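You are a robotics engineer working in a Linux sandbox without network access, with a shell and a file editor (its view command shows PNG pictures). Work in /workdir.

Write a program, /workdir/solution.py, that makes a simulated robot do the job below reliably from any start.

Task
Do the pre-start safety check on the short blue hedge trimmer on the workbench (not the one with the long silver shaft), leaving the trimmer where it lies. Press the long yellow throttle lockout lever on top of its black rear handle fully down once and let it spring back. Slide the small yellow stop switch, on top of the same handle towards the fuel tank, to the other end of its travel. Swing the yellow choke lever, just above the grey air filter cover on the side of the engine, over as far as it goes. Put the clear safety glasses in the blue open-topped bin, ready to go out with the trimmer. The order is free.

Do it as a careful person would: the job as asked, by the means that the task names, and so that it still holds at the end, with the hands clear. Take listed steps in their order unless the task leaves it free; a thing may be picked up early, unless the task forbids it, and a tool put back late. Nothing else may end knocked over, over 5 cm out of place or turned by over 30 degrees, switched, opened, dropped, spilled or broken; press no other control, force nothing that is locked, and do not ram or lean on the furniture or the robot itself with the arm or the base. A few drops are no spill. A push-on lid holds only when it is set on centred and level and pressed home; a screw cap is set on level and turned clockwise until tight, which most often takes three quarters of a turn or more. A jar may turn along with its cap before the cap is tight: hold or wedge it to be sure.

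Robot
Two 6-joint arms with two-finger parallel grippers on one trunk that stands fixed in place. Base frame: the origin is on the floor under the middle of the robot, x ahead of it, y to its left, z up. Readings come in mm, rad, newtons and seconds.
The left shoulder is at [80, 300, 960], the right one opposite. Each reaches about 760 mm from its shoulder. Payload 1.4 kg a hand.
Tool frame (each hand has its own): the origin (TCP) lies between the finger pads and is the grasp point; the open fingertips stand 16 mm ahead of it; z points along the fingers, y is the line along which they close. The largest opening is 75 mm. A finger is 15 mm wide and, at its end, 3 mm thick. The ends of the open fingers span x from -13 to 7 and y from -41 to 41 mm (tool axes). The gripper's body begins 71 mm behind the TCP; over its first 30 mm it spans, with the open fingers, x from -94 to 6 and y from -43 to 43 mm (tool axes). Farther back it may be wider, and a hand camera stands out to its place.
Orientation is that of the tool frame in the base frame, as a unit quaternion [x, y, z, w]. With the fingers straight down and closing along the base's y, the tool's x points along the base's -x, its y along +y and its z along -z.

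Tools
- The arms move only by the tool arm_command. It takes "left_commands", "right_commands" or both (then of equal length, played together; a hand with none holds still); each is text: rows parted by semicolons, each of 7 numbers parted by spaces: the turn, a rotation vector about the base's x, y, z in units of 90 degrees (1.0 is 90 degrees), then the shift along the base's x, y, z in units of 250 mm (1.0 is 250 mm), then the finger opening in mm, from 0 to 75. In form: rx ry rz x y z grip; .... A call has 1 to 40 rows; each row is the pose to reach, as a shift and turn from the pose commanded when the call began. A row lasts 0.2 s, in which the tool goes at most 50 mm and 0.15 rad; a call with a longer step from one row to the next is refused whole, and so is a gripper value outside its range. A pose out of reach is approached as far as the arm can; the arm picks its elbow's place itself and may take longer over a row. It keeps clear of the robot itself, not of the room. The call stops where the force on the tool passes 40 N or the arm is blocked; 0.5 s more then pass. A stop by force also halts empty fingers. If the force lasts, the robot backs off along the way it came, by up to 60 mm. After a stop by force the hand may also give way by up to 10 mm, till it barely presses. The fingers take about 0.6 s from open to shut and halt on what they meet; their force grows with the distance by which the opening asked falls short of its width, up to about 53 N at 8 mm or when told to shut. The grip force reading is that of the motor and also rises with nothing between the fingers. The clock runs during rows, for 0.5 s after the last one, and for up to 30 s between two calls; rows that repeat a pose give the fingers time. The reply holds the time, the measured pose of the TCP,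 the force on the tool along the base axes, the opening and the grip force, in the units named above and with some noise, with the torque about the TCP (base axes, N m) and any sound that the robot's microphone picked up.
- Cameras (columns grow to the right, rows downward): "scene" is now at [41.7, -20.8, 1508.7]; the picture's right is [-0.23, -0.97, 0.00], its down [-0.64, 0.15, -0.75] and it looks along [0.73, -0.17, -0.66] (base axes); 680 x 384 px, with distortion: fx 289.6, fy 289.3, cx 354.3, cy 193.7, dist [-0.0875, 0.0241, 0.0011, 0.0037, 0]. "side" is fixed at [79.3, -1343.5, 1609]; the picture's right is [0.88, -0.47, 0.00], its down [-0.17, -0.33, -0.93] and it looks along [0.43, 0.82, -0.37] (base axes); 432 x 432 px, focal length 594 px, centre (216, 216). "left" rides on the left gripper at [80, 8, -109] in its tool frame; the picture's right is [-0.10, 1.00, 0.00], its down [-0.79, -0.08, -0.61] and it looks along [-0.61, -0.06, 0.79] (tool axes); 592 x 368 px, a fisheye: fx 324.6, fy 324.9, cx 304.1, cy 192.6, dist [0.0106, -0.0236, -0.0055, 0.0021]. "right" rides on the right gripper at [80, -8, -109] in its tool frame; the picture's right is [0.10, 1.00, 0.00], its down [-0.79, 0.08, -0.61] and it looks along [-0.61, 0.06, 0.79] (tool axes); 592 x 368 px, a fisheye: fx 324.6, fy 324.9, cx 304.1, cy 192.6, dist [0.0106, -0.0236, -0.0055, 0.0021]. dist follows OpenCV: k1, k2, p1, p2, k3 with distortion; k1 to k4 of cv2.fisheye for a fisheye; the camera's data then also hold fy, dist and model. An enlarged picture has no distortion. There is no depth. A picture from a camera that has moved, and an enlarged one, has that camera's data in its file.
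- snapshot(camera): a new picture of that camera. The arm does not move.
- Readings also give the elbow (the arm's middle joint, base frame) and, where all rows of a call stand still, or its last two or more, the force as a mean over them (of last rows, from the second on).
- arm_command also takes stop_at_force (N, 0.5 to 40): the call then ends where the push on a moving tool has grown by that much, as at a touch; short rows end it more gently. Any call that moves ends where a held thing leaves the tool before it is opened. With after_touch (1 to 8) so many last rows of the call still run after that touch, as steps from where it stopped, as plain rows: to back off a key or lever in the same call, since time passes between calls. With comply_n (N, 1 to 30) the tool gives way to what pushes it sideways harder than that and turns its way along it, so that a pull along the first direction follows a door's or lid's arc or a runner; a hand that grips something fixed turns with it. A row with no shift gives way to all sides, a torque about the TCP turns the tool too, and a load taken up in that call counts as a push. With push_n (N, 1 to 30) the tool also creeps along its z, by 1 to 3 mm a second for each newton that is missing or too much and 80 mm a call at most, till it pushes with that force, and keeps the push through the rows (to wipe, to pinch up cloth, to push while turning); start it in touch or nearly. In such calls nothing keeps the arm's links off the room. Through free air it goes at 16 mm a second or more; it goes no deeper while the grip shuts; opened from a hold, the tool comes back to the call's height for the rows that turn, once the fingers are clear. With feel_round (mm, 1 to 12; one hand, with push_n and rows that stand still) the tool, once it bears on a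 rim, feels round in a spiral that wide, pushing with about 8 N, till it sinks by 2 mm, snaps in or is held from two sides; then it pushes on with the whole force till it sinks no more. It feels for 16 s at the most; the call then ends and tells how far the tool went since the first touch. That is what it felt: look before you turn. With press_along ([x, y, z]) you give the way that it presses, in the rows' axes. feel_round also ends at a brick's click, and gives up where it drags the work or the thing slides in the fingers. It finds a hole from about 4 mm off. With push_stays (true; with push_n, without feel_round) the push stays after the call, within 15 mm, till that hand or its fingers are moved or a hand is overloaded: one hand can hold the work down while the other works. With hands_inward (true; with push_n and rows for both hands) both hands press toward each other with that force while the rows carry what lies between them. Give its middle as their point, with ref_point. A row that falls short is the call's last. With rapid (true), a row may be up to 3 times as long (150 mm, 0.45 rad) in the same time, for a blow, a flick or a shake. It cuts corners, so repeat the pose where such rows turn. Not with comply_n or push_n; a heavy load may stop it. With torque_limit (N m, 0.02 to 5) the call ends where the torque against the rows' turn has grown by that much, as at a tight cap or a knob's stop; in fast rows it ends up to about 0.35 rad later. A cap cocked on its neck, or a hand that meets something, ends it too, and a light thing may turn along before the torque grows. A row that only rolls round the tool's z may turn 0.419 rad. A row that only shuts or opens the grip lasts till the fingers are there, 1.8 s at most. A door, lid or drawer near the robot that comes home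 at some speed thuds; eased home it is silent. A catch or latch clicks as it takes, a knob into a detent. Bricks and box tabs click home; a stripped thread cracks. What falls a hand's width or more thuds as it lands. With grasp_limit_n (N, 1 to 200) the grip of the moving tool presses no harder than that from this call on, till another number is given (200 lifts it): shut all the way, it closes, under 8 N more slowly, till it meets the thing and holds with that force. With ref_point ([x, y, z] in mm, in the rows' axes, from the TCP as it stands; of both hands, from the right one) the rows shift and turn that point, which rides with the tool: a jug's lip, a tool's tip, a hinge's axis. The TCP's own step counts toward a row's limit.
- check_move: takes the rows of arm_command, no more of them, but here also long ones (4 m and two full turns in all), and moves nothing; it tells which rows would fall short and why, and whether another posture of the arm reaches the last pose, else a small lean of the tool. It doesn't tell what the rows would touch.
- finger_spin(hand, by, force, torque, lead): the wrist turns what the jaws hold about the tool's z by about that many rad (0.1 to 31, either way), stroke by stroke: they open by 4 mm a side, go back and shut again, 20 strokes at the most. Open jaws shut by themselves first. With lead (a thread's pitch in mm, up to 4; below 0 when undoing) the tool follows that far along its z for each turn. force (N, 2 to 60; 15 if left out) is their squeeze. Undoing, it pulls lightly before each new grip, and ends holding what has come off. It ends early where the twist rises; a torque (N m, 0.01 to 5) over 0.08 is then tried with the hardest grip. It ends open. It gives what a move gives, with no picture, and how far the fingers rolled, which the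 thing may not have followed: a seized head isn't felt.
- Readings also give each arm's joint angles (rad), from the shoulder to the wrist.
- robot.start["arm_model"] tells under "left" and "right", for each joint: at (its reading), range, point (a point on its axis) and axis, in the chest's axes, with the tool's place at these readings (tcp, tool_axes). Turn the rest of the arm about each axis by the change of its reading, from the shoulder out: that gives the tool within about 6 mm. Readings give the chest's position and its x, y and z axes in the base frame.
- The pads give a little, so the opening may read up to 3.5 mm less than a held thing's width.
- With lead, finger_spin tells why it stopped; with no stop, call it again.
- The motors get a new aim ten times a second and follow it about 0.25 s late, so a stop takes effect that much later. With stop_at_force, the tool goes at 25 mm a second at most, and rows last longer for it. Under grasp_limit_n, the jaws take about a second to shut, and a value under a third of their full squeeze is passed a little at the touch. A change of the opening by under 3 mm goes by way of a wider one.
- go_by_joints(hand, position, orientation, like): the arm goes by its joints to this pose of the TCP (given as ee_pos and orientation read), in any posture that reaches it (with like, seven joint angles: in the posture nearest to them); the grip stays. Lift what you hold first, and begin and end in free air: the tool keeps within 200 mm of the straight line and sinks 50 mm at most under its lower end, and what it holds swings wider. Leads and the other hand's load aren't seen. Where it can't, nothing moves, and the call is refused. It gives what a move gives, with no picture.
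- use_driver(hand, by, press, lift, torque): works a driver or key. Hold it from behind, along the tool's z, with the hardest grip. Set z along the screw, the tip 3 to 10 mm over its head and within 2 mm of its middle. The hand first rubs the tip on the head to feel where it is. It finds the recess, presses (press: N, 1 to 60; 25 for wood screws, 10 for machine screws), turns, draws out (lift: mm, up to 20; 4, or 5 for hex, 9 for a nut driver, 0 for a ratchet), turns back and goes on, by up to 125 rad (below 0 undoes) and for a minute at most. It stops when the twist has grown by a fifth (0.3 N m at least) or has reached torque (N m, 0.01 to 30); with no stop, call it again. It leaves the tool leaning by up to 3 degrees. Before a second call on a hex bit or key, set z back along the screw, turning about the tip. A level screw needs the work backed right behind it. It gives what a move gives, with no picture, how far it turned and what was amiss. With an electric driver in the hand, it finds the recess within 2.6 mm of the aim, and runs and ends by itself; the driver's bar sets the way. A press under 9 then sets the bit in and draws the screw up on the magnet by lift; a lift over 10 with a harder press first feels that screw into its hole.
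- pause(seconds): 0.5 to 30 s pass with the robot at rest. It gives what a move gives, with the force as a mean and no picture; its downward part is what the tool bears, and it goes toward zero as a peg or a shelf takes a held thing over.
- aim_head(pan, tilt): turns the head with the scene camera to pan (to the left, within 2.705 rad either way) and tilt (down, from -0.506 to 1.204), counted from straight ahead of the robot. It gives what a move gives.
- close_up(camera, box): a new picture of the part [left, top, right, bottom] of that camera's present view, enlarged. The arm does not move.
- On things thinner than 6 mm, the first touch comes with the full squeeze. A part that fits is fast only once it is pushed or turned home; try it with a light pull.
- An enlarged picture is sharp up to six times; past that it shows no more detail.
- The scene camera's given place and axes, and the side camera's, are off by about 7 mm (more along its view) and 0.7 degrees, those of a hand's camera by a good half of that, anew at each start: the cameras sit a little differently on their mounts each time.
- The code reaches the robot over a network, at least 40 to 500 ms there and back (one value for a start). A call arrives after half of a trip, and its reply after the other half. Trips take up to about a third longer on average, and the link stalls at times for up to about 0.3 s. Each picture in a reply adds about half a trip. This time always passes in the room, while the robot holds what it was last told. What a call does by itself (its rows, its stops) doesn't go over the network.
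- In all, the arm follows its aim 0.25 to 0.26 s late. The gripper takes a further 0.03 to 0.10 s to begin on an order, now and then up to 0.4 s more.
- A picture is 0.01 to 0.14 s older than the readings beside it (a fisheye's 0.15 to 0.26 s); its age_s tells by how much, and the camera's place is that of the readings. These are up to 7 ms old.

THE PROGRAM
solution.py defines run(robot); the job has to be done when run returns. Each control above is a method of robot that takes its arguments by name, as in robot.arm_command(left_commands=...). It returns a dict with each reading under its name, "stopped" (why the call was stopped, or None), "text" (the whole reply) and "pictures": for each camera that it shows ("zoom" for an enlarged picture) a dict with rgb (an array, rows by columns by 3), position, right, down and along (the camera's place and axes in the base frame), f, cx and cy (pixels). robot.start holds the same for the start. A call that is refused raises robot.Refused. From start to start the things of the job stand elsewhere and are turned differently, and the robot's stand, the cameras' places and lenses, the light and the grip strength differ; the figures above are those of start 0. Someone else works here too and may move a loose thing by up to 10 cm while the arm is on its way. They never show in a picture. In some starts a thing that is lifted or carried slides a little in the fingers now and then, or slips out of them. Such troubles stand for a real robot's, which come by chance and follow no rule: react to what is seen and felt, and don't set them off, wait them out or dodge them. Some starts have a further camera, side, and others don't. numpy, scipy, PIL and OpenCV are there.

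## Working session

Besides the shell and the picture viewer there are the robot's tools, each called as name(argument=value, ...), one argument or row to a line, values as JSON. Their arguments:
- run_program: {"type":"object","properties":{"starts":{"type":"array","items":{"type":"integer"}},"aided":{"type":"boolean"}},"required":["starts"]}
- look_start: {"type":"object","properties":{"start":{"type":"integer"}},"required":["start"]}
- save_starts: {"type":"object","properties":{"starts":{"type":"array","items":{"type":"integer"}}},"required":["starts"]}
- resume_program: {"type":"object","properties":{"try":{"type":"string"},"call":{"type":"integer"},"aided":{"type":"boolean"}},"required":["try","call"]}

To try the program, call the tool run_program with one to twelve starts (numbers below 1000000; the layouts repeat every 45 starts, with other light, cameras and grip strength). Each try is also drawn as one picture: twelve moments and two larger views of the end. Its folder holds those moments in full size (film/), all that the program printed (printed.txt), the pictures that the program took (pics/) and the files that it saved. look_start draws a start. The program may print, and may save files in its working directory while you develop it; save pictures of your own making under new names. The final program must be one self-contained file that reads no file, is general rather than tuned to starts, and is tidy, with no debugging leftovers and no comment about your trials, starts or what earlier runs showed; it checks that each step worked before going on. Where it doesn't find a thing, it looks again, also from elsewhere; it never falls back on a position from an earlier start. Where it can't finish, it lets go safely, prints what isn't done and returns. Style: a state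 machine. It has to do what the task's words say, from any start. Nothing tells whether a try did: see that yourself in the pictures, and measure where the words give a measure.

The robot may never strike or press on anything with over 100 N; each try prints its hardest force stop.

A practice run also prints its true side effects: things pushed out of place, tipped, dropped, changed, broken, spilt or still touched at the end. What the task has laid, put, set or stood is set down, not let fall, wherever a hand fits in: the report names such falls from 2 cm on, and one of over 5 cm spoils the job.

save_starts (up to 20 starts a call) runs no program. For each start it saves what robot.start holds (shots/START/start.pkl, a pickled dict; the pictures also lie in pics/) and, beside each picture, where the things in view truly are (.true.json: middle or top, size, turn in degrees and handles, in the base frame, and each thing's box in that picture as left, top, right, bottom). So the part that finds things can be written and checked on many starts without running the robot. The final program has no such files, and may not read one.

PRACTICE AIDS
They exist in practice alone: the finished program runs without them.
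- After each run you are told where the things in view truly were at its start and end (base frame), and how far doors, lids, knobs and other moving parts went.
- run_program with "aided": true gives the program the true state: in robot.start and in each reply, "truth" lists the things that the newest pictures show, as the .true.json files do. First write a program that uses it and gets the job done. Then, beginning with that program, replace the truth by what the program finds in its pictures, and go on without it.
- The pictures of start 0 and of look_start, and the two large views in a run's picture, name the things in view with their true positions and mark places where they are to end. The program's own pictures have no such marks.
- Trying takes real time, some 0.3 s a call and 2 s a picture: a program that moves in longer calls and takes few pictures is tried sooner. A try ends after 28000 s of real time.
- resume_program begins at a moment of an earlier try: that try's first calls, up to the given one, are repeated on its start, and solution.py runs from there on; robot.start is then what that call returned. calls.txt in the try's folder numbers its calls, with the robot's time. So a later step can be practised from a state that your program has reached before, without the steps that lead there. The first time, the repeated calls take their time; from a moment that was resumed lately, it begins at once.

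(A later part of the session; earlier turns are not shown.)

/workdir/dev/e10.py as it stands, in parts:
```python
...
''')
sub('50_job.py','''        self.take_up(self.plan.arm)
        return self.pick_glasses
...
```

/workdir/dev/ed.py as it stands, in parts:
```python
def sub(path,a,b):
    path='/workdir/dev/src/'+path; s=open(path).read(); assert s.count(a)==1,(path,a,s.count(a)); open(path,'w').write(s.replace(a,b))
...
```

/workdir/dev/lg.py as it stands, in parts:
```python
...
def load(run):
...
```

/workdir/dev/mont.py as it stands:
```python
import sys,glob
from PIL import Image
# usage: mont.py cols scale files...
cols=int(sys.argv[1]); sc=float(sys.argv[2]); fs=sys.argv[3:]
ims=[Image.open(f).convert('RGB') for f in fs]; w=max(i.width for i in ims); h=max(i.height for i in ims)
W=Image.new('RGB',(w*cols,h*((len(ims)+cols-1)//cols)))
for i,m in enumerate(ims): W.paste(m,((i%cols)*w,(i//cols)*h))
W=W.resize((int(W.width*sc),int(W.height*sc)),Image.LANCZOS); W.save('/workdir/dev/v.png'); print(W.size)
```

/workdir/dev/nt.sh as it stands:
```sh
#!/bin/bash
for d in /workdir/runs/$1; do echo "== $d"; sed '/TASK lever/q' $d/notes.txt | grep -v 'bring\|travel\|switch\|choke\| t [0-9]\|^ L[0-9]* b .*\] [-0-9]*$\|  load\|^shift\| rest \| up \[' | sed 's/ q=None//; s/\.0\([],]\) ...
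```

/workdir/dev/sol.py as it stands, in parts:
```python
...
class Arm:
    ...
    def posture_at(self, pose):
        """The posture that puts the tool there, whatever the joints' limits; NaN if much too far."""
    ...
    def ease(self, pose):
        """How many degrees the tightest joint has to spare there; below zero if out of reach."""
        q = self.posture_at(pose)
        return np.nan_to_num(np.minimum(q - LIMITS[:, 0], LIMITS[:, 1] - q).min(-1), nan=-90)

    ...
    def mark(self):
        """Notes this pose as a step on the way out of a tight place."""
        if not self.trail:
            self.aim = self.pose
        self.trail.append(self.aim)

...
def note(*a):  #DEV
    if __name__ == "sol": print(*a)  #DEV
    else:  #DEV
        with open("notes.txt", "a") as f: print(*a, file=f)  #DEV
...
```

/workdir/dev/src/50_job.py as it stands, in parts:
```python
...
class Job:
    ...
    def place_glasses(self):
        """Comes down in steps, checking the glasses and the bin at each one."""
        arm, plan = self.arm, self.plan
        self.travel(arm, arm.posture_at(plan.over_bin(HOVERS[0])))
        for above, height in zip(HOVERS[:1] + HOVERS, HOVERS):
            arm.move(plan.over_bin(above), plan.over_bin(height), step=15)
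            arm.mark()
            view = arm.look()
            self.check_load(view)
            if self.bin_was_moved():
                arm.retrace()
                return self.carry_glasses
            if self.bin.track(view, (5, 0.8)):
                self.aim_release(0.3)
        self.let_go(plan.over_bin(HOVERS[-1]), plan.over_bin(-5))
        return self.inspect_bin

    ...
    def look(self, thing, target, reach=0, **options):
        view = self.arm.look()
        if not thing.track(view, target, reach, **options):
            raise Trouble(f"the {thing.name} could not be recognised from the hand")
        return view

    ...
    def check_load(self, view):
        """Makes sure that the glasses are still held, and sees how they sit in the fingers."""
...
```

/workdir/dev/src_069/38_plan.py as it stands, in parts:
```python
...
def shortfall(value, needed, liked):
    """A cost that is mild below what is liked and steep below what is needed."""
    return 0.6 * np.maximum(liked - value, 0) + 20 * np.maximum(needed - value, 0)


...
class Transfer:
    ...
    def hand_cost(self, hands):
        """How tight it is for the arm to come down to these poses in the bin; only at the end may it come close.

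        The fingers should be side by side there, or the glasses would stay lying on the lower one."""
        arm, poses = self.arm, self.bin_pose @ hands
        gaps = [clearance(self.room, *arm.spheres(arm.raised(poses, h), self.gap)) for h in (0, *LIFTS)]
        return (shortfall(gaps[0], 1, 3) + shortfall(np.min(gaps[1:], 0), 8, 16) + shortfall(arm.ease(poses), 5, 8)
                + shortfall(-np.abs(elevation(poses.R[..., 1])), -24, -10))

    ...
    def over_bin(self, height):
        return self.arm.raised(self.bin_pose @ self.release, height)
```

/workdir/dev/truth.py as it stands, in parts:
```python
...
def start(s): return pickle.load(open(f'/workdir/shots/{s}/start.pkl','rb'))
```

```bash
cd /workdir/runs/069_start598/pics; python3 /workdir/dev/mont.py 3 0.75 033_right.png 036_right.png 037_zoom.png 041_right.png 042_zoom.png 059_zoom.png; cat 041_right.json; echo; cat 036_right.json; cd /workdir/dev; ./nt.sh 070_start598 40; ls ../runs/069_start598/film
```

```text
(1530, 577)
{"position": [530.5, -424.7, 1150.9], "right": [-0.6005, 0.5711, -0.5598], "down": [-0.3799, 0.4122, 0.8281], "along": [0.7037, 0.7099, -0.0305], "f": 324.6, "cx": 304.1, "cy": 192.6, "fy": 324.9, "dist": [0.0106, -0.0236, -0.0055, 0.0021], "model": "fisheye", "age_s": 0.21}
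{"position": [403.4, -215.2, 1207.6], "right": [0.4944, 0.697, 0.5193], "down": [0.0436, -0.6166, 0.7861], "along": [0.8681, -0.366, -0.3353], "f": 324.6, "cx": 304.1, "cy": 192.6, "fy": 324.9, "dist": [0.0106, -0.0236, -0.0055, 0.0021], "model": "fisheye", "age_s": 0.21}== /workdir/runs/070_start598
TASK glasses 1|edge -216.0 0.26|correct right [-6.6 -0.6 1.1] [-34. 2. 2.]|pinch False 13 736|direct 30 1088 834 x=40 dip=53 lean=0 back=0 -> fall=6 low=2 tilt=15 roll=-14 clear=6 q=[-7 57 32 55 -27 -47]|plan 0 30 18 x=40 dip=53 lean=20 back=-18 -> fall=6 low=2 tilt=15 roll=-14 clear=6 q=[-7 57 32 55 -27 -47]| L5 g 0.85 j=2/1 tip=[ 26 -41 74]| L6 g 0.87 j=1/1 tip=[ 36 -19 46]| L7 g 0.68 j=2/1 tip=[43 -5 22]|gap 3.5|way out [-36. 0. 0.] -7.0 26.0 68.0 62.0| L8 g held 0.65/0.52 LOST j=12/5 tip=[ 38 -16 22]| view 620 -0.82 0.99 [-2. 21. 47. 70. -6. 49.]| L10 b 0.95/0.99/4 j=8/2 tip=[127 22 249]| L11 g held 0.55/0.53 j=7/4 tip=[45 -1 19]|re 12 f7| L12 g held 0.83/0.62 j=6/13 tip=[44 -7 21]| L14 b 0.74/0.40/7 LOST j=14/1 tip=[ 22 -44 212]| L15 g held 0.82/0.82 j=2/1 tip=[45 -6 22]| L17 b 0.65/0.73/3 LOST j=8/1 tip=[ 11 -57 167]| L18 g held 0.83/0.83 j=2/2 tip=[45 -7 22]| L20 b 0.84/0.88/3 j=8/1 tip=[ 7 -62 130]|re 23 f10| L21 g held 0.83/0.83 j=3/0 tip=[43 -7 21]| L23 b 0.96/0.90/2 j=7/1 tip=[ 1 -66 90]|re 25 f11|release [ -3. 0.9 -15. ] 3.1 [-5.1 0.4 1.1]|[([624 -333 968] 19 28 [914 1022])|gap 0.0| view 688 -1.95 0.95 [ 2. 23. 53. 60. 4. -106.]| L25 b 0.96/0.93/10 j=6/3 tip=[ 22 12 250]| pale 1050 1.0|[([629 -328 945] 27 0 [924 967])|TASK lever 1|
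00_0s.png
01_14s.png
02_31s.png
03_59s.png
04_81s.png
05_98s.png
06_107s.png
07_150s.png
08_180s.png
09_214s.png
10_252s.png
11_269s.png
```

View /workdir/dev/v.png

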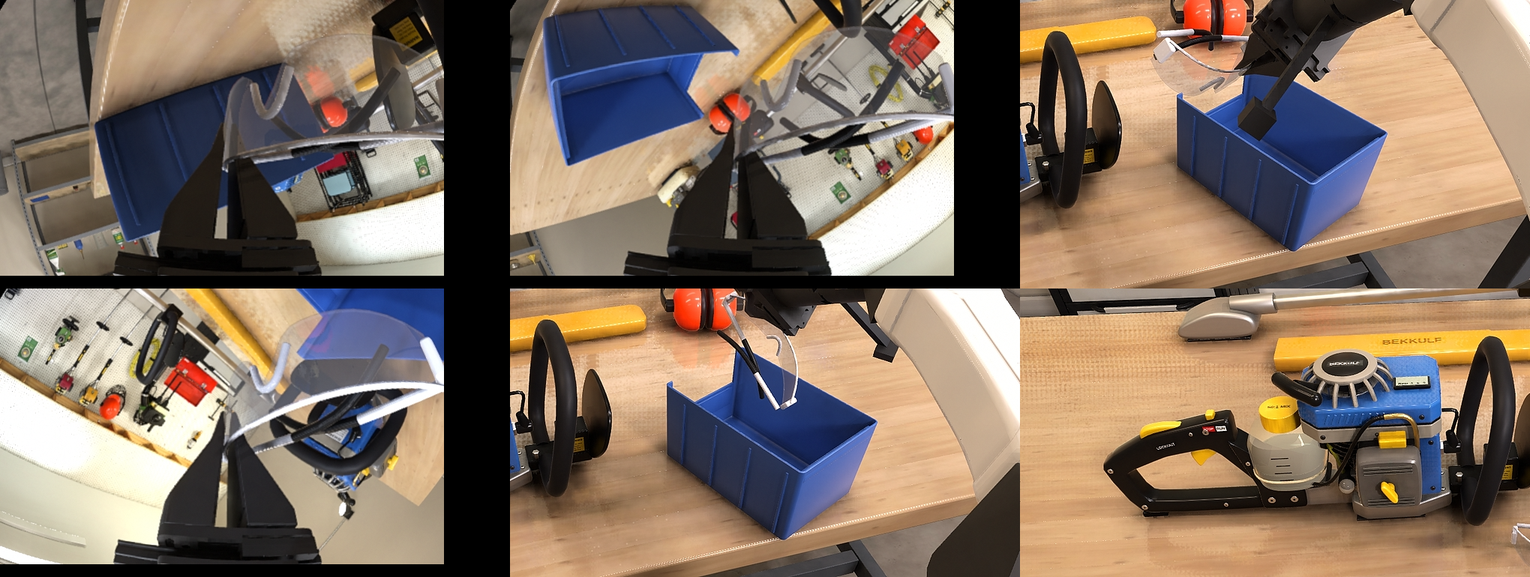

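```bash
cd /workdir; cat > solution.py <<'E'
def run(robot):
    print(robot.start["text"])
    robot.close_up(camera="scene", box=[230, 40, 530, 260])
    robot.snapshot(camera="right")
    robot.snapshot(camera="side")
E
```

```text
(no output)
```

resume_program(
  try="069_start598",
  call=35,
)

```text
start 598: the program ran to its end; ended at 73 s after 3 calls; force stops 0; side effects: safety glasses is still touched; trimmer lockout was not taken as far as it goes; trimmer choke was not taken as far as it goes; picture: runs/071_start598/film.png
truly, at the start (base frame, mm): short hedge trimmer throttle lockout lever middle [690.0, 293.0, 1046.0], turned to -0.0 degrees (shut 0.0, open 9.0); short hedge trimmer stop switch middle [690.0, 234.0, 1065.0], slid to -0.0 (shut 0.0, open 11.0); short hedge trimmer choke lever middle [628.0, 22.0, 1065.0], turned to 0.0 degrees (shut 0.0, open 45.0); safety glasses middle [561.0, -157.0, 941.0], turned -90.0 degrees; parts bin middle [598.0, -358.0, 982.0], turned 114.0 degrees; safety glasses right temple middle [585.0, -161.0, 947.0], turned to -0.0 degrees (shut 0.0, open 88.0); short hedge trimmer throttle trigger middle [690.0, 255.0, 1012.0], turned to -0.0 degrees (shut 0.0, open 22.0); safety glasses left temple middle [592.0, -152.0, 947.0], turned to -0.0 degrees (shut 0.0, open 88.0); short hedge trimmer primer bulb middle [632.0, 81.0, 995.0], slid to -0.0 (shut 0.0, open 6.0); short hedge trimmer filter cover knob middle [586.0, 28.0, 1023.0], turned to 0.0 degrees (shut 0.0, open 90.0); short hedge trimmer air filter cover middle [601.0, 28.0, 1024.0], turned to 0.0 degrees (shut 0.0, open 100.0); short hedge trimmer fuel cap middle [690.0, 153.0, 1062.0], turned -90.0 degrees; short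 hedge trimmer starter handle middle [645.0, 118.0, 1123.0], slid to -0.0 (shut 0.0, open 450.0); short hedge trimmer middle [692.0, 109.0, 1024.0], turned -90.0 degrees
truly, at the end (base frame, mm): short hedge trimmer throttle lockout lever middle [690.0, 293.0, 1046.0], turned to -0.0 degrees (shut 0.0, open 9.0); short hedge trimmer stop switch middle [690.0, 234.0, 1065.0], slid to -0.0 (shut 0.0, open 11.0); short hedge trimmer choke lever middle [628.0, 22.0, 1065.0], turned to 0.0 degrees (shut 0.0, open 45.0); safety glasses middle [612.0, -338.0, 1108.0], turned 21.0 degrees; parts bin middle [598.0, -358.0, 982.0], turned 114.0 degrees; safety glasses right temple middle [608.0, -314.0, 1109.0], turned to 0.0 degrees (shut 0.0, open 88.0); safety glasses left temple middle [600.0, -310.0, 1102.0], turned to 0.1 degrees (shut 0.0, open 88.0); short hedge trimmer spark plug boot middle [655.0, -47.0, 1036.0], turned to -0.0 degrees (shut 0.0, open 38.0); short hedge trimmer air filter cover middle [601.0, 28.0, 1024.0], turned to 0.0 degrees (shut 0.0, open 100.0); short hedge trimmer filter cover knob middle [586.0, 28.0, 1023.0], turned to 0.0 degrees (shut 0.0, open 90.0); short hedge trimmer middle [692.0, 109.0, 1024.0], turned -90.0 degrees; short hedge trimmer primer bulb middle [632.0, 81.0, 995.0], slid to -0.0 (shut 0.0, open 6.0); ear defender cup middle [1035.0, -405.0, 961.0], turned to -0.0 degrees (shut 0.0, open 55.0); ear defenders middle [1057.0, -485.0, 961.0], turned -104.0 degrees
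truly, parts that move: short hedge trimmer throttle lockout lever turns from 0 (shut) to 9 (open) degrees: -0 at the start, -0 to -0 on the way, -0 at the end; short hedge trimmer stop switch slides from 0 (shut) to 11 (open) mm: -0 at the start, -0 to -0 on the way, -0 at the end; short hedge trimmer choke lever turns from 0 (shut) to 45 (open) degrees: 0 at the start, 0 to 0 on the way, 0 at the end; safety glasses right temple turns from 0 (shut) to 88 (open) degrees: -0 at the start, -0 to 0.1 on the way, 0 at the end; short hedge trimmer throttle trigger turns from 0 (shut) to 22 (open) degrees: -0 at the start, -0 to -0 on the way, -0 at the end; safety glasses left temple turns from 0 (shut) to 88 (open) degrees: -0 at the start, -0 to 0.1 on the way, 0.1 at the end; short hedge trimmer primer bulb slides from 0 (shut) to 6 (open) mm: -0 at the start, -0 to -0 on the way, -0 at the end; short hedge trimmer filter cover knob turns from 0 (shut) to 90 (open) degrees: 0 at the start, 0 to 0 on the way, 0 at the end
clock: 72.5
left_ee_pos: [146.1, 530.4, 1141.8]
left_orientation: [-0.549, 0.781, 0.175, 0.241]
left_wrist_force: [-0.3, -0.5, -0.6]
left_wrist_torque: [0.04, -0.01, 0.03]
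left_finger_gap: 75.2
left_gripper_force: 0.0
left_joint angles: [-1.201, -0.291, 0.0, 1.457, 1.372, 1.593, 0.017]
left_elbow: [38.4, 248.1, 1212.4]
right_ee_pos: [650.5, -330.9, 1082.8]
right_orientation: [-0.4, 0.81, -0.029, 0.428]
right_wrist_force: [4.9, -0.5, 1.2]
right_wrist_torque: [0.0, 0.12, -0.04]
right_finger_gap: 3.5
right_gripper_force: 15.7
right_joint angles: [-0.103, 0.862, 0.0, 0.379, 1.075, 1.196, -0.853]
right_elbow: [279.1, -325.2, 1133.1]
right joints allow a turn about the tool's z of: [0.0, -1.222]
chest position: [-0.0, 0.2, 960.1]
chest axes: [[1.0, 0.0, 0.0], [0.0, 1.0, 0.0], [0.0, 0.0, 1.0]]
head pan, tilt: [-0.281, 0.829]
stops so far: 1
stopped in row 6 (right hand): the arm was blocked; the commanded pose is now the measured one
```

resume_program(
  try="069_start598",
  call=32,
)

```text
start 598: the program ran to its end; ended at 68 s after 3 calls; force stops 0; side effects: safety glasses is still touched; trimmer lockout was not taken as far as it goes; trimmer choke was not taken as far as it goes; picture: runs/072_start598/film.png
truly, at the start (base frame, mm): short hedge trimmer throttle lockout lever middle [690.0, 293.0, 1046.0], turned to -0.0 degrees (shut 0.0, open 9.0); short hedge trimmer stop switch middle [690.0, 234.0, 1065.0], slid to -0.0 (shut 0.0, open 11.0); short hedge trimmer choke lever middle [628.0, 22.0, 1065.0], turned to 0.0 degrees (shut 0.0, open 45.0); safety glasses middle [561.0, -157.0, 941.0], turned -90.0 degrees; parts bin middle [598.0, -358.0, 982.0], turned 114.0 degrees; safety glasses right temple middle [585.0, -161.0, 947.0], turned to -0.0 degrees (shut 0.0, open 88.0); short hedge trimmer throttle trigger middle [690.0, 255.0, 1012.0], turned to -0.0 degrees (shut 0.0, open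 22.0); safety glasses left temple middle [592.0, -152.0, 947.0], turned to -0.0 degrees (shut 0.0, open 88.0); short hedge trimmer primer bulb middle [632.0, 81.0, 995.0], slid to -0.0 (shut 0.0, open 6.0); short hedge trimmer filter cover knob middle [586.0, 28.0, 1023.0], turned to 0.0 degrees (shut 0.0, open 90.0); short hedge trimmer air filter cover middle [601.0, 28.0, 1024.0], turned to 0.0 degrees (shut 0.0, open 100.0); short hedge trimmer fuel cap middle [690.0, 153.0, 1062.0], turned -90.0 degrees; short hedge trimmer starter handle middle [645.0, 118.0, 1123.0], slid to -0.0 (shut 0.0, open 450.0); short hedge trimmer middle [692.0, 109.0, 1024.0], turned -90.0 degrees
truly, at the end (base frame, mm): short hedge trimmer throttle lockout lever middle [690.0, 293.0, 1046.0], turned to -0.0 degrees (shut 0.0, open 9.0); short hedge trimmer stop switch middle [690.0, 234.0, 1065.0], slid to -0.0 (shut 0.0, open 11.0); short hedge trimmer choke lever middle [628.0, 22.0, 1065.0], turned to 0.0 degrees (shut 0.0, open 45.0); safety glasses middle [590.0, -336.0, 1130.0], turned 24.0 degrees; parts bin middle [598.0, -358.0, 982.0], turned 114.0 degrees; safety glasses right temple middle [585.0, -312.0, 1130.0], turned to 0.0 degrees (shut 0.0, open 88.0); safety glasses left temple middle [577.0, -308.0, 1123.0], turned to 0.0 degrees (shut 0.0, open 88.0); short hedge trimmer spark plug boot middle [655.0, -47.0, 1036.0], turned to -0.0 degrees (shut 0.0, open 38.0); short hedge trimmer air filter cover middle [601.0, 28.0, 1024.0], turned to 0.0 degrees (shut 0.0, open 100.0); short hedge trimmer filter cover knob middle [586.0, 28.0, 1023.0], turned to 0.0 degrees (shut 0.0, open 90.0); short hedge trimmer middle [692.0, 109.0, 1024.0], turned -90.0 degrees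; short hedge trimmer primer bulb middle [632.0, 81.0, 995.0], slid to -0.0 (shut 0.0, open 6.0)
truly, parts that move: short hedge trimmer throttle lockout lever turns from 0 (shut) to 9 (open) degrees: -0 at the start, -0 to -0 on the way, -0 at the end; short hedge trimmer stop switch slides from 0 (shut) to 11 (open) mm: -0 at the start, -0 to -0 on the way, -0 at the end; short hedge trimmer choke lever turns from 0 (shut) to 45 (open) degrees: 0 at the start, 0 to 0 on the way, 0 at the end; safety glasses right temple turns from 0 (shut) to 88 (open) degrees: -0 at the start, -0 to 0.1 on the way, 0 at the end; short hedge trimmer throttle trigger turns from 0 (shut) to 22 (open) degrees: -0 at the start, -0 to -0 on the way, -0 at the end; safety glasses left temple turns from 0 (shut) to 88 (open) degrees: -0 at the start, -0 to 0.1 on the way, 0 at the end; short hedge trimmer primer bulb slides from 0 (shut) to 6 (open) mm: -0 at the start, -0 to -0 on the way, -0 at the end; short hedge trimmer filter cover knob turns from 0 (shut) to 90 (open) degrees: 0 at the start, 0 to 0 on the way, 0 at the end
clock: 67.6
left_ee_pos: [146.0, 530.4, 1141.8]
left_orientation: [-0.549, 0.781, 0.175, 0.241]
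left_wrist_force: [0.2, -0.3, 0.1]
left_wrist_torque: [0.06, 0.0, 0.06]
left_finger_gap: 75.2
left_gripper_force: 0.0
left_joint angles: [-1.203, -0.291, 0.0, 1.457, 1.372, 1.593, 0.017]
left_elbow: [38.4, 248.1, 1212.4]
right_ee_pos: [627.2, -329.0, 1141.2]
right_orientation: [-0.419, 0.77, -0.059, 0.479]
right_wrist_force: [-11.0, 2.7, -8.6]
right_wrist_torque: [-0.05, -0.08, -0.11]
right_finger_gap: 3.5
right_gripper_force: 15.7
right_joint angles: [-0.112, 0.595, 0.0, 0.7, 0.897, 1.166, -0.895]
right_elbow: [227.1, -321.2, 1180.1]
right joints allow a turn about the tool's z of: [0.349, -1.047]
chest position: [-0.0, 0.2, 960.1]
chest axes: [[1.0, 0.0, 0.0], [0.0, 1.0, 0.0], [0.0, 0.0, 1.0]]
head pan, tilt: [-0.281, 0.829]
```

```bash
cd /workdir/runs; ls 071_start598/pics 072_start598/pics | grep png; python3 /workdir/dev/mont.py 3 0.8 $(ls 072_start598/pics/*png | tail -3) $(ls 071_start598/pics/*png | tail -3)
```

```text
047_zoom.png
048_right.png
049_side.png
043_zoom.png
044_right.png
045_side.png
(1632, 691)
```

View /workdir/dev/v.png

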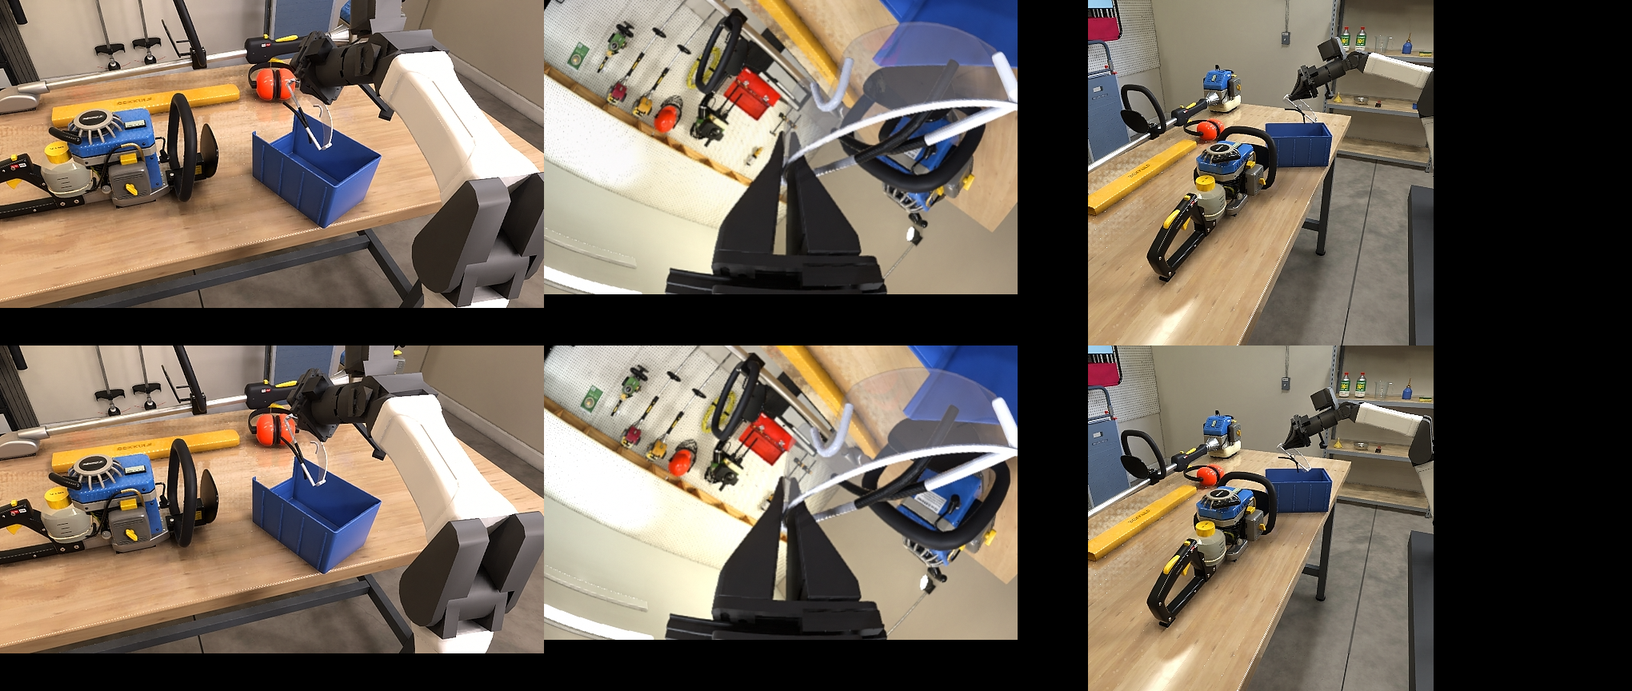

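```bash
cd /workdir/runs; ls 071_start598/pics 072_start598/pics; for f in 071_start598/pics/*right.json 072_start598/pics/*right.json; do echo $f; cut -c1-170 $f; echo; done; cat 071_start598/calls.txt | tail -6; grep -l "blocked" */printed.txt */notes.txt 2>/dev/null | tail -20
```

```text
071_start598/pics:
047_zoom.json
047_zoom.png
048_right.json
048_right.png
049_side.json
049_side.png

072_start598/pics:
043_zoom.json
043_zoom.png
044_right.json
044_right.png
045_side.json
045_side.png
071_start598/pics/048_right.json
{"position": [553.6, -423.4, 1103.0], "right": [-0.6448, 0.6096, -0.4612], "down": [-0.2496, 0.4023, 0.8808], "along": [0.7224, 0.683, -0.1073], "f": 324.6, "cx": 304.1, 

072_start598/pics/044_right.json
{"position": [530.7, -425.0, 1152.6], "right": [-0.5973, 0.5709, -0.5633], "down": [-0.3842, 0.4129, 0.8258], "along": [0.704, 0.7097, -0.0272], "f": 324.6, "cx": 304.1, 

33 67.8 s snapshot
34 68.4 s close_up
35 72.5 s arm_command
36 72.7 s close_up
37 72.9 s snapshot
38 73.1 s snapshot
065_start468/printed.txt
069_start598/printed.txt
071_start598/printed.txt
065_start468/notes.txt
```

```bash
cd /workdir/dev; python3 - <<'E'
import pickle,glob
p=sorted(glob.glob('/workdir/shots/*/start.pkl'))[0]
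s=pickle.load(open(p,'rb'))
for j in s['arm_model']['right']['joints'] if isinstance(s['arm_model']['right'],dict) and 'joints' in s['arm_model']['right'] else [s['arm_model']['right']]: print(j)
E
grep -n -B8 -A3 "blocked" ../runs/065_start468/notes.txt | cut -c1-220; grep -n -A8 "^def shortfall" src/*.py
```

```text
{'at': [0.00524, 0.13928, 0.0, 2.06647, 0.9355, 1.57813, -0.00209], 'range': [[-2.58309, 3.01942], [-1.53589, 2.05949], [0.0, 0.0], [0.03491, 3.05433], [-1.53589, 1.53589], [0.03491, 3.10669], [-2.05949, 2.05949]], 'point': [[60.0, -300.0, -40.9], [80.0, -299.9, 0.0], [80.0, -299.9, 0.0], [116.6, -299.7, 261.4], [349.5, -298.5, 164.5], [389.0, -298.3, 90.5], [349.5, -298.7, 55.2]], 'axis': [[0.0, 0.0, 1.0], [-0.0052, 1.0, 0.0], [0.0, 0.0, 0.0], [-0.0052, 1.0, 0.0], [-0.0052, 1.0, 0.0], [-1.0, -0.0052, -0.0005], [0.0005, -0.0074, -1.0]], 'slides': [False, False, False, False, False, False, False], 'tcp': [305.6, -300.0, -75.9], 'tool_axes': [[-1.0, -0.0073, -0.0004], [-0.0073, 0.9999, -0.0074], [0.0005, -0.0074, -1.0]]}
69- L27 b watch 0.91/1.00 d=3 False [ 674 -208  920] -149
70- L28 b 0.93/0.79 j=21/6 tip=[ -8 -48 156] gap=4
71-replan 3 x=-4 dip=36 fwd=9 lean=0 back=-0 q=None -> fall=2 low=2 tilt=7 roll=9 clear=8 q=[13, 62, 31, 40, 23, 32]
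72-  load 3.9 [([682.0, -200.0, 1076.0], 158.0, 23, [1030.0, 1121.0]), ([662.0, -195.0, 982.0], -148.0, 0, [920.0, 1045.0])]
73- L29 g held 0.85/0.75 j=13/5 tip=[ -7 -13  10] gap=4
74- L30 b watch 0.89/1.00 d=3 False [ 674 -208  920] -149
75- L31 b 0.94/0.67 j=30/2 tip=[-43 -49 150] gap=4
76-replan 6 x=1 dip=40 fwd=-1 lean=0 back=-0 q=None -> fall=4 low=1 tilt=13 roll=10 clear=3 q=[12, 65, 32, 40, 24, 35]
77:  !! stopped in row 7 (right hand): the arm was blocked (hand on something outside); the commanded pose is now the measured one []
78:TROUBLE the right arm was stopped: stopped in row 7 (right hand): the arm was blocked (hand on something outside); the commanded pose is now the measured one
79-  !! stopped in row 9 (right hand): the force on the tool passed its limit at 40 N (the readings are from after the stop); the commanded pose is now the measured one []
80-TROUBLE the right arm was stopped: stopped in row 9 (right hand): the force on the tool passed its limit at 40 N (the readings are from after the stop); the commanded pose is now the measured one
81-  travel right 28 [71. 29. 48.]
src/38_plan.py:24:def shortfall(value, needed, liked):
src/38_plan.py-25-    """A cost that is mild below what is liked and steep below what is needed."""
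src/38_plan.py-26-    return 0.6 * np.maximum(liked - value, 0) + 20 * np.maximum(needed - value, 0)
src/38_plan.py-27-
src/38_plan.py-28-
src/38_plan.py-29-def usable(costs):
src/38_plan.py-30-    return np.where(costs < 50, costs, np.inf)
src/38_plan.py-31-
src/38_plan.py-32-
```

```bash
cd /workdir/dev; python3 - <<'E'
from ed import *
sub('38_plan.py','shortfall(arm.ease(poses), 5, 8)\n','shortfall(arm.ease(poses), 5, 14)\n')
sub('50_job.py','''            arm.mark()
            view = arm.look()
            self.check_load(view)''','''            note("hover", height, "elbow", arm.posture_at(plan.over_bin(height))[2].round(), arm.posture_at(arm.pose)[2].round(), (arm.pose.p - plan.over_bin(height).p).round())  #DEV
            arm.mark()
            view = arm.look()
            self.check_load(view)''')
E
./build.sh; awk 'length>120' src/38_plan.py | grep -v DEV
```

```text
(no output)
```

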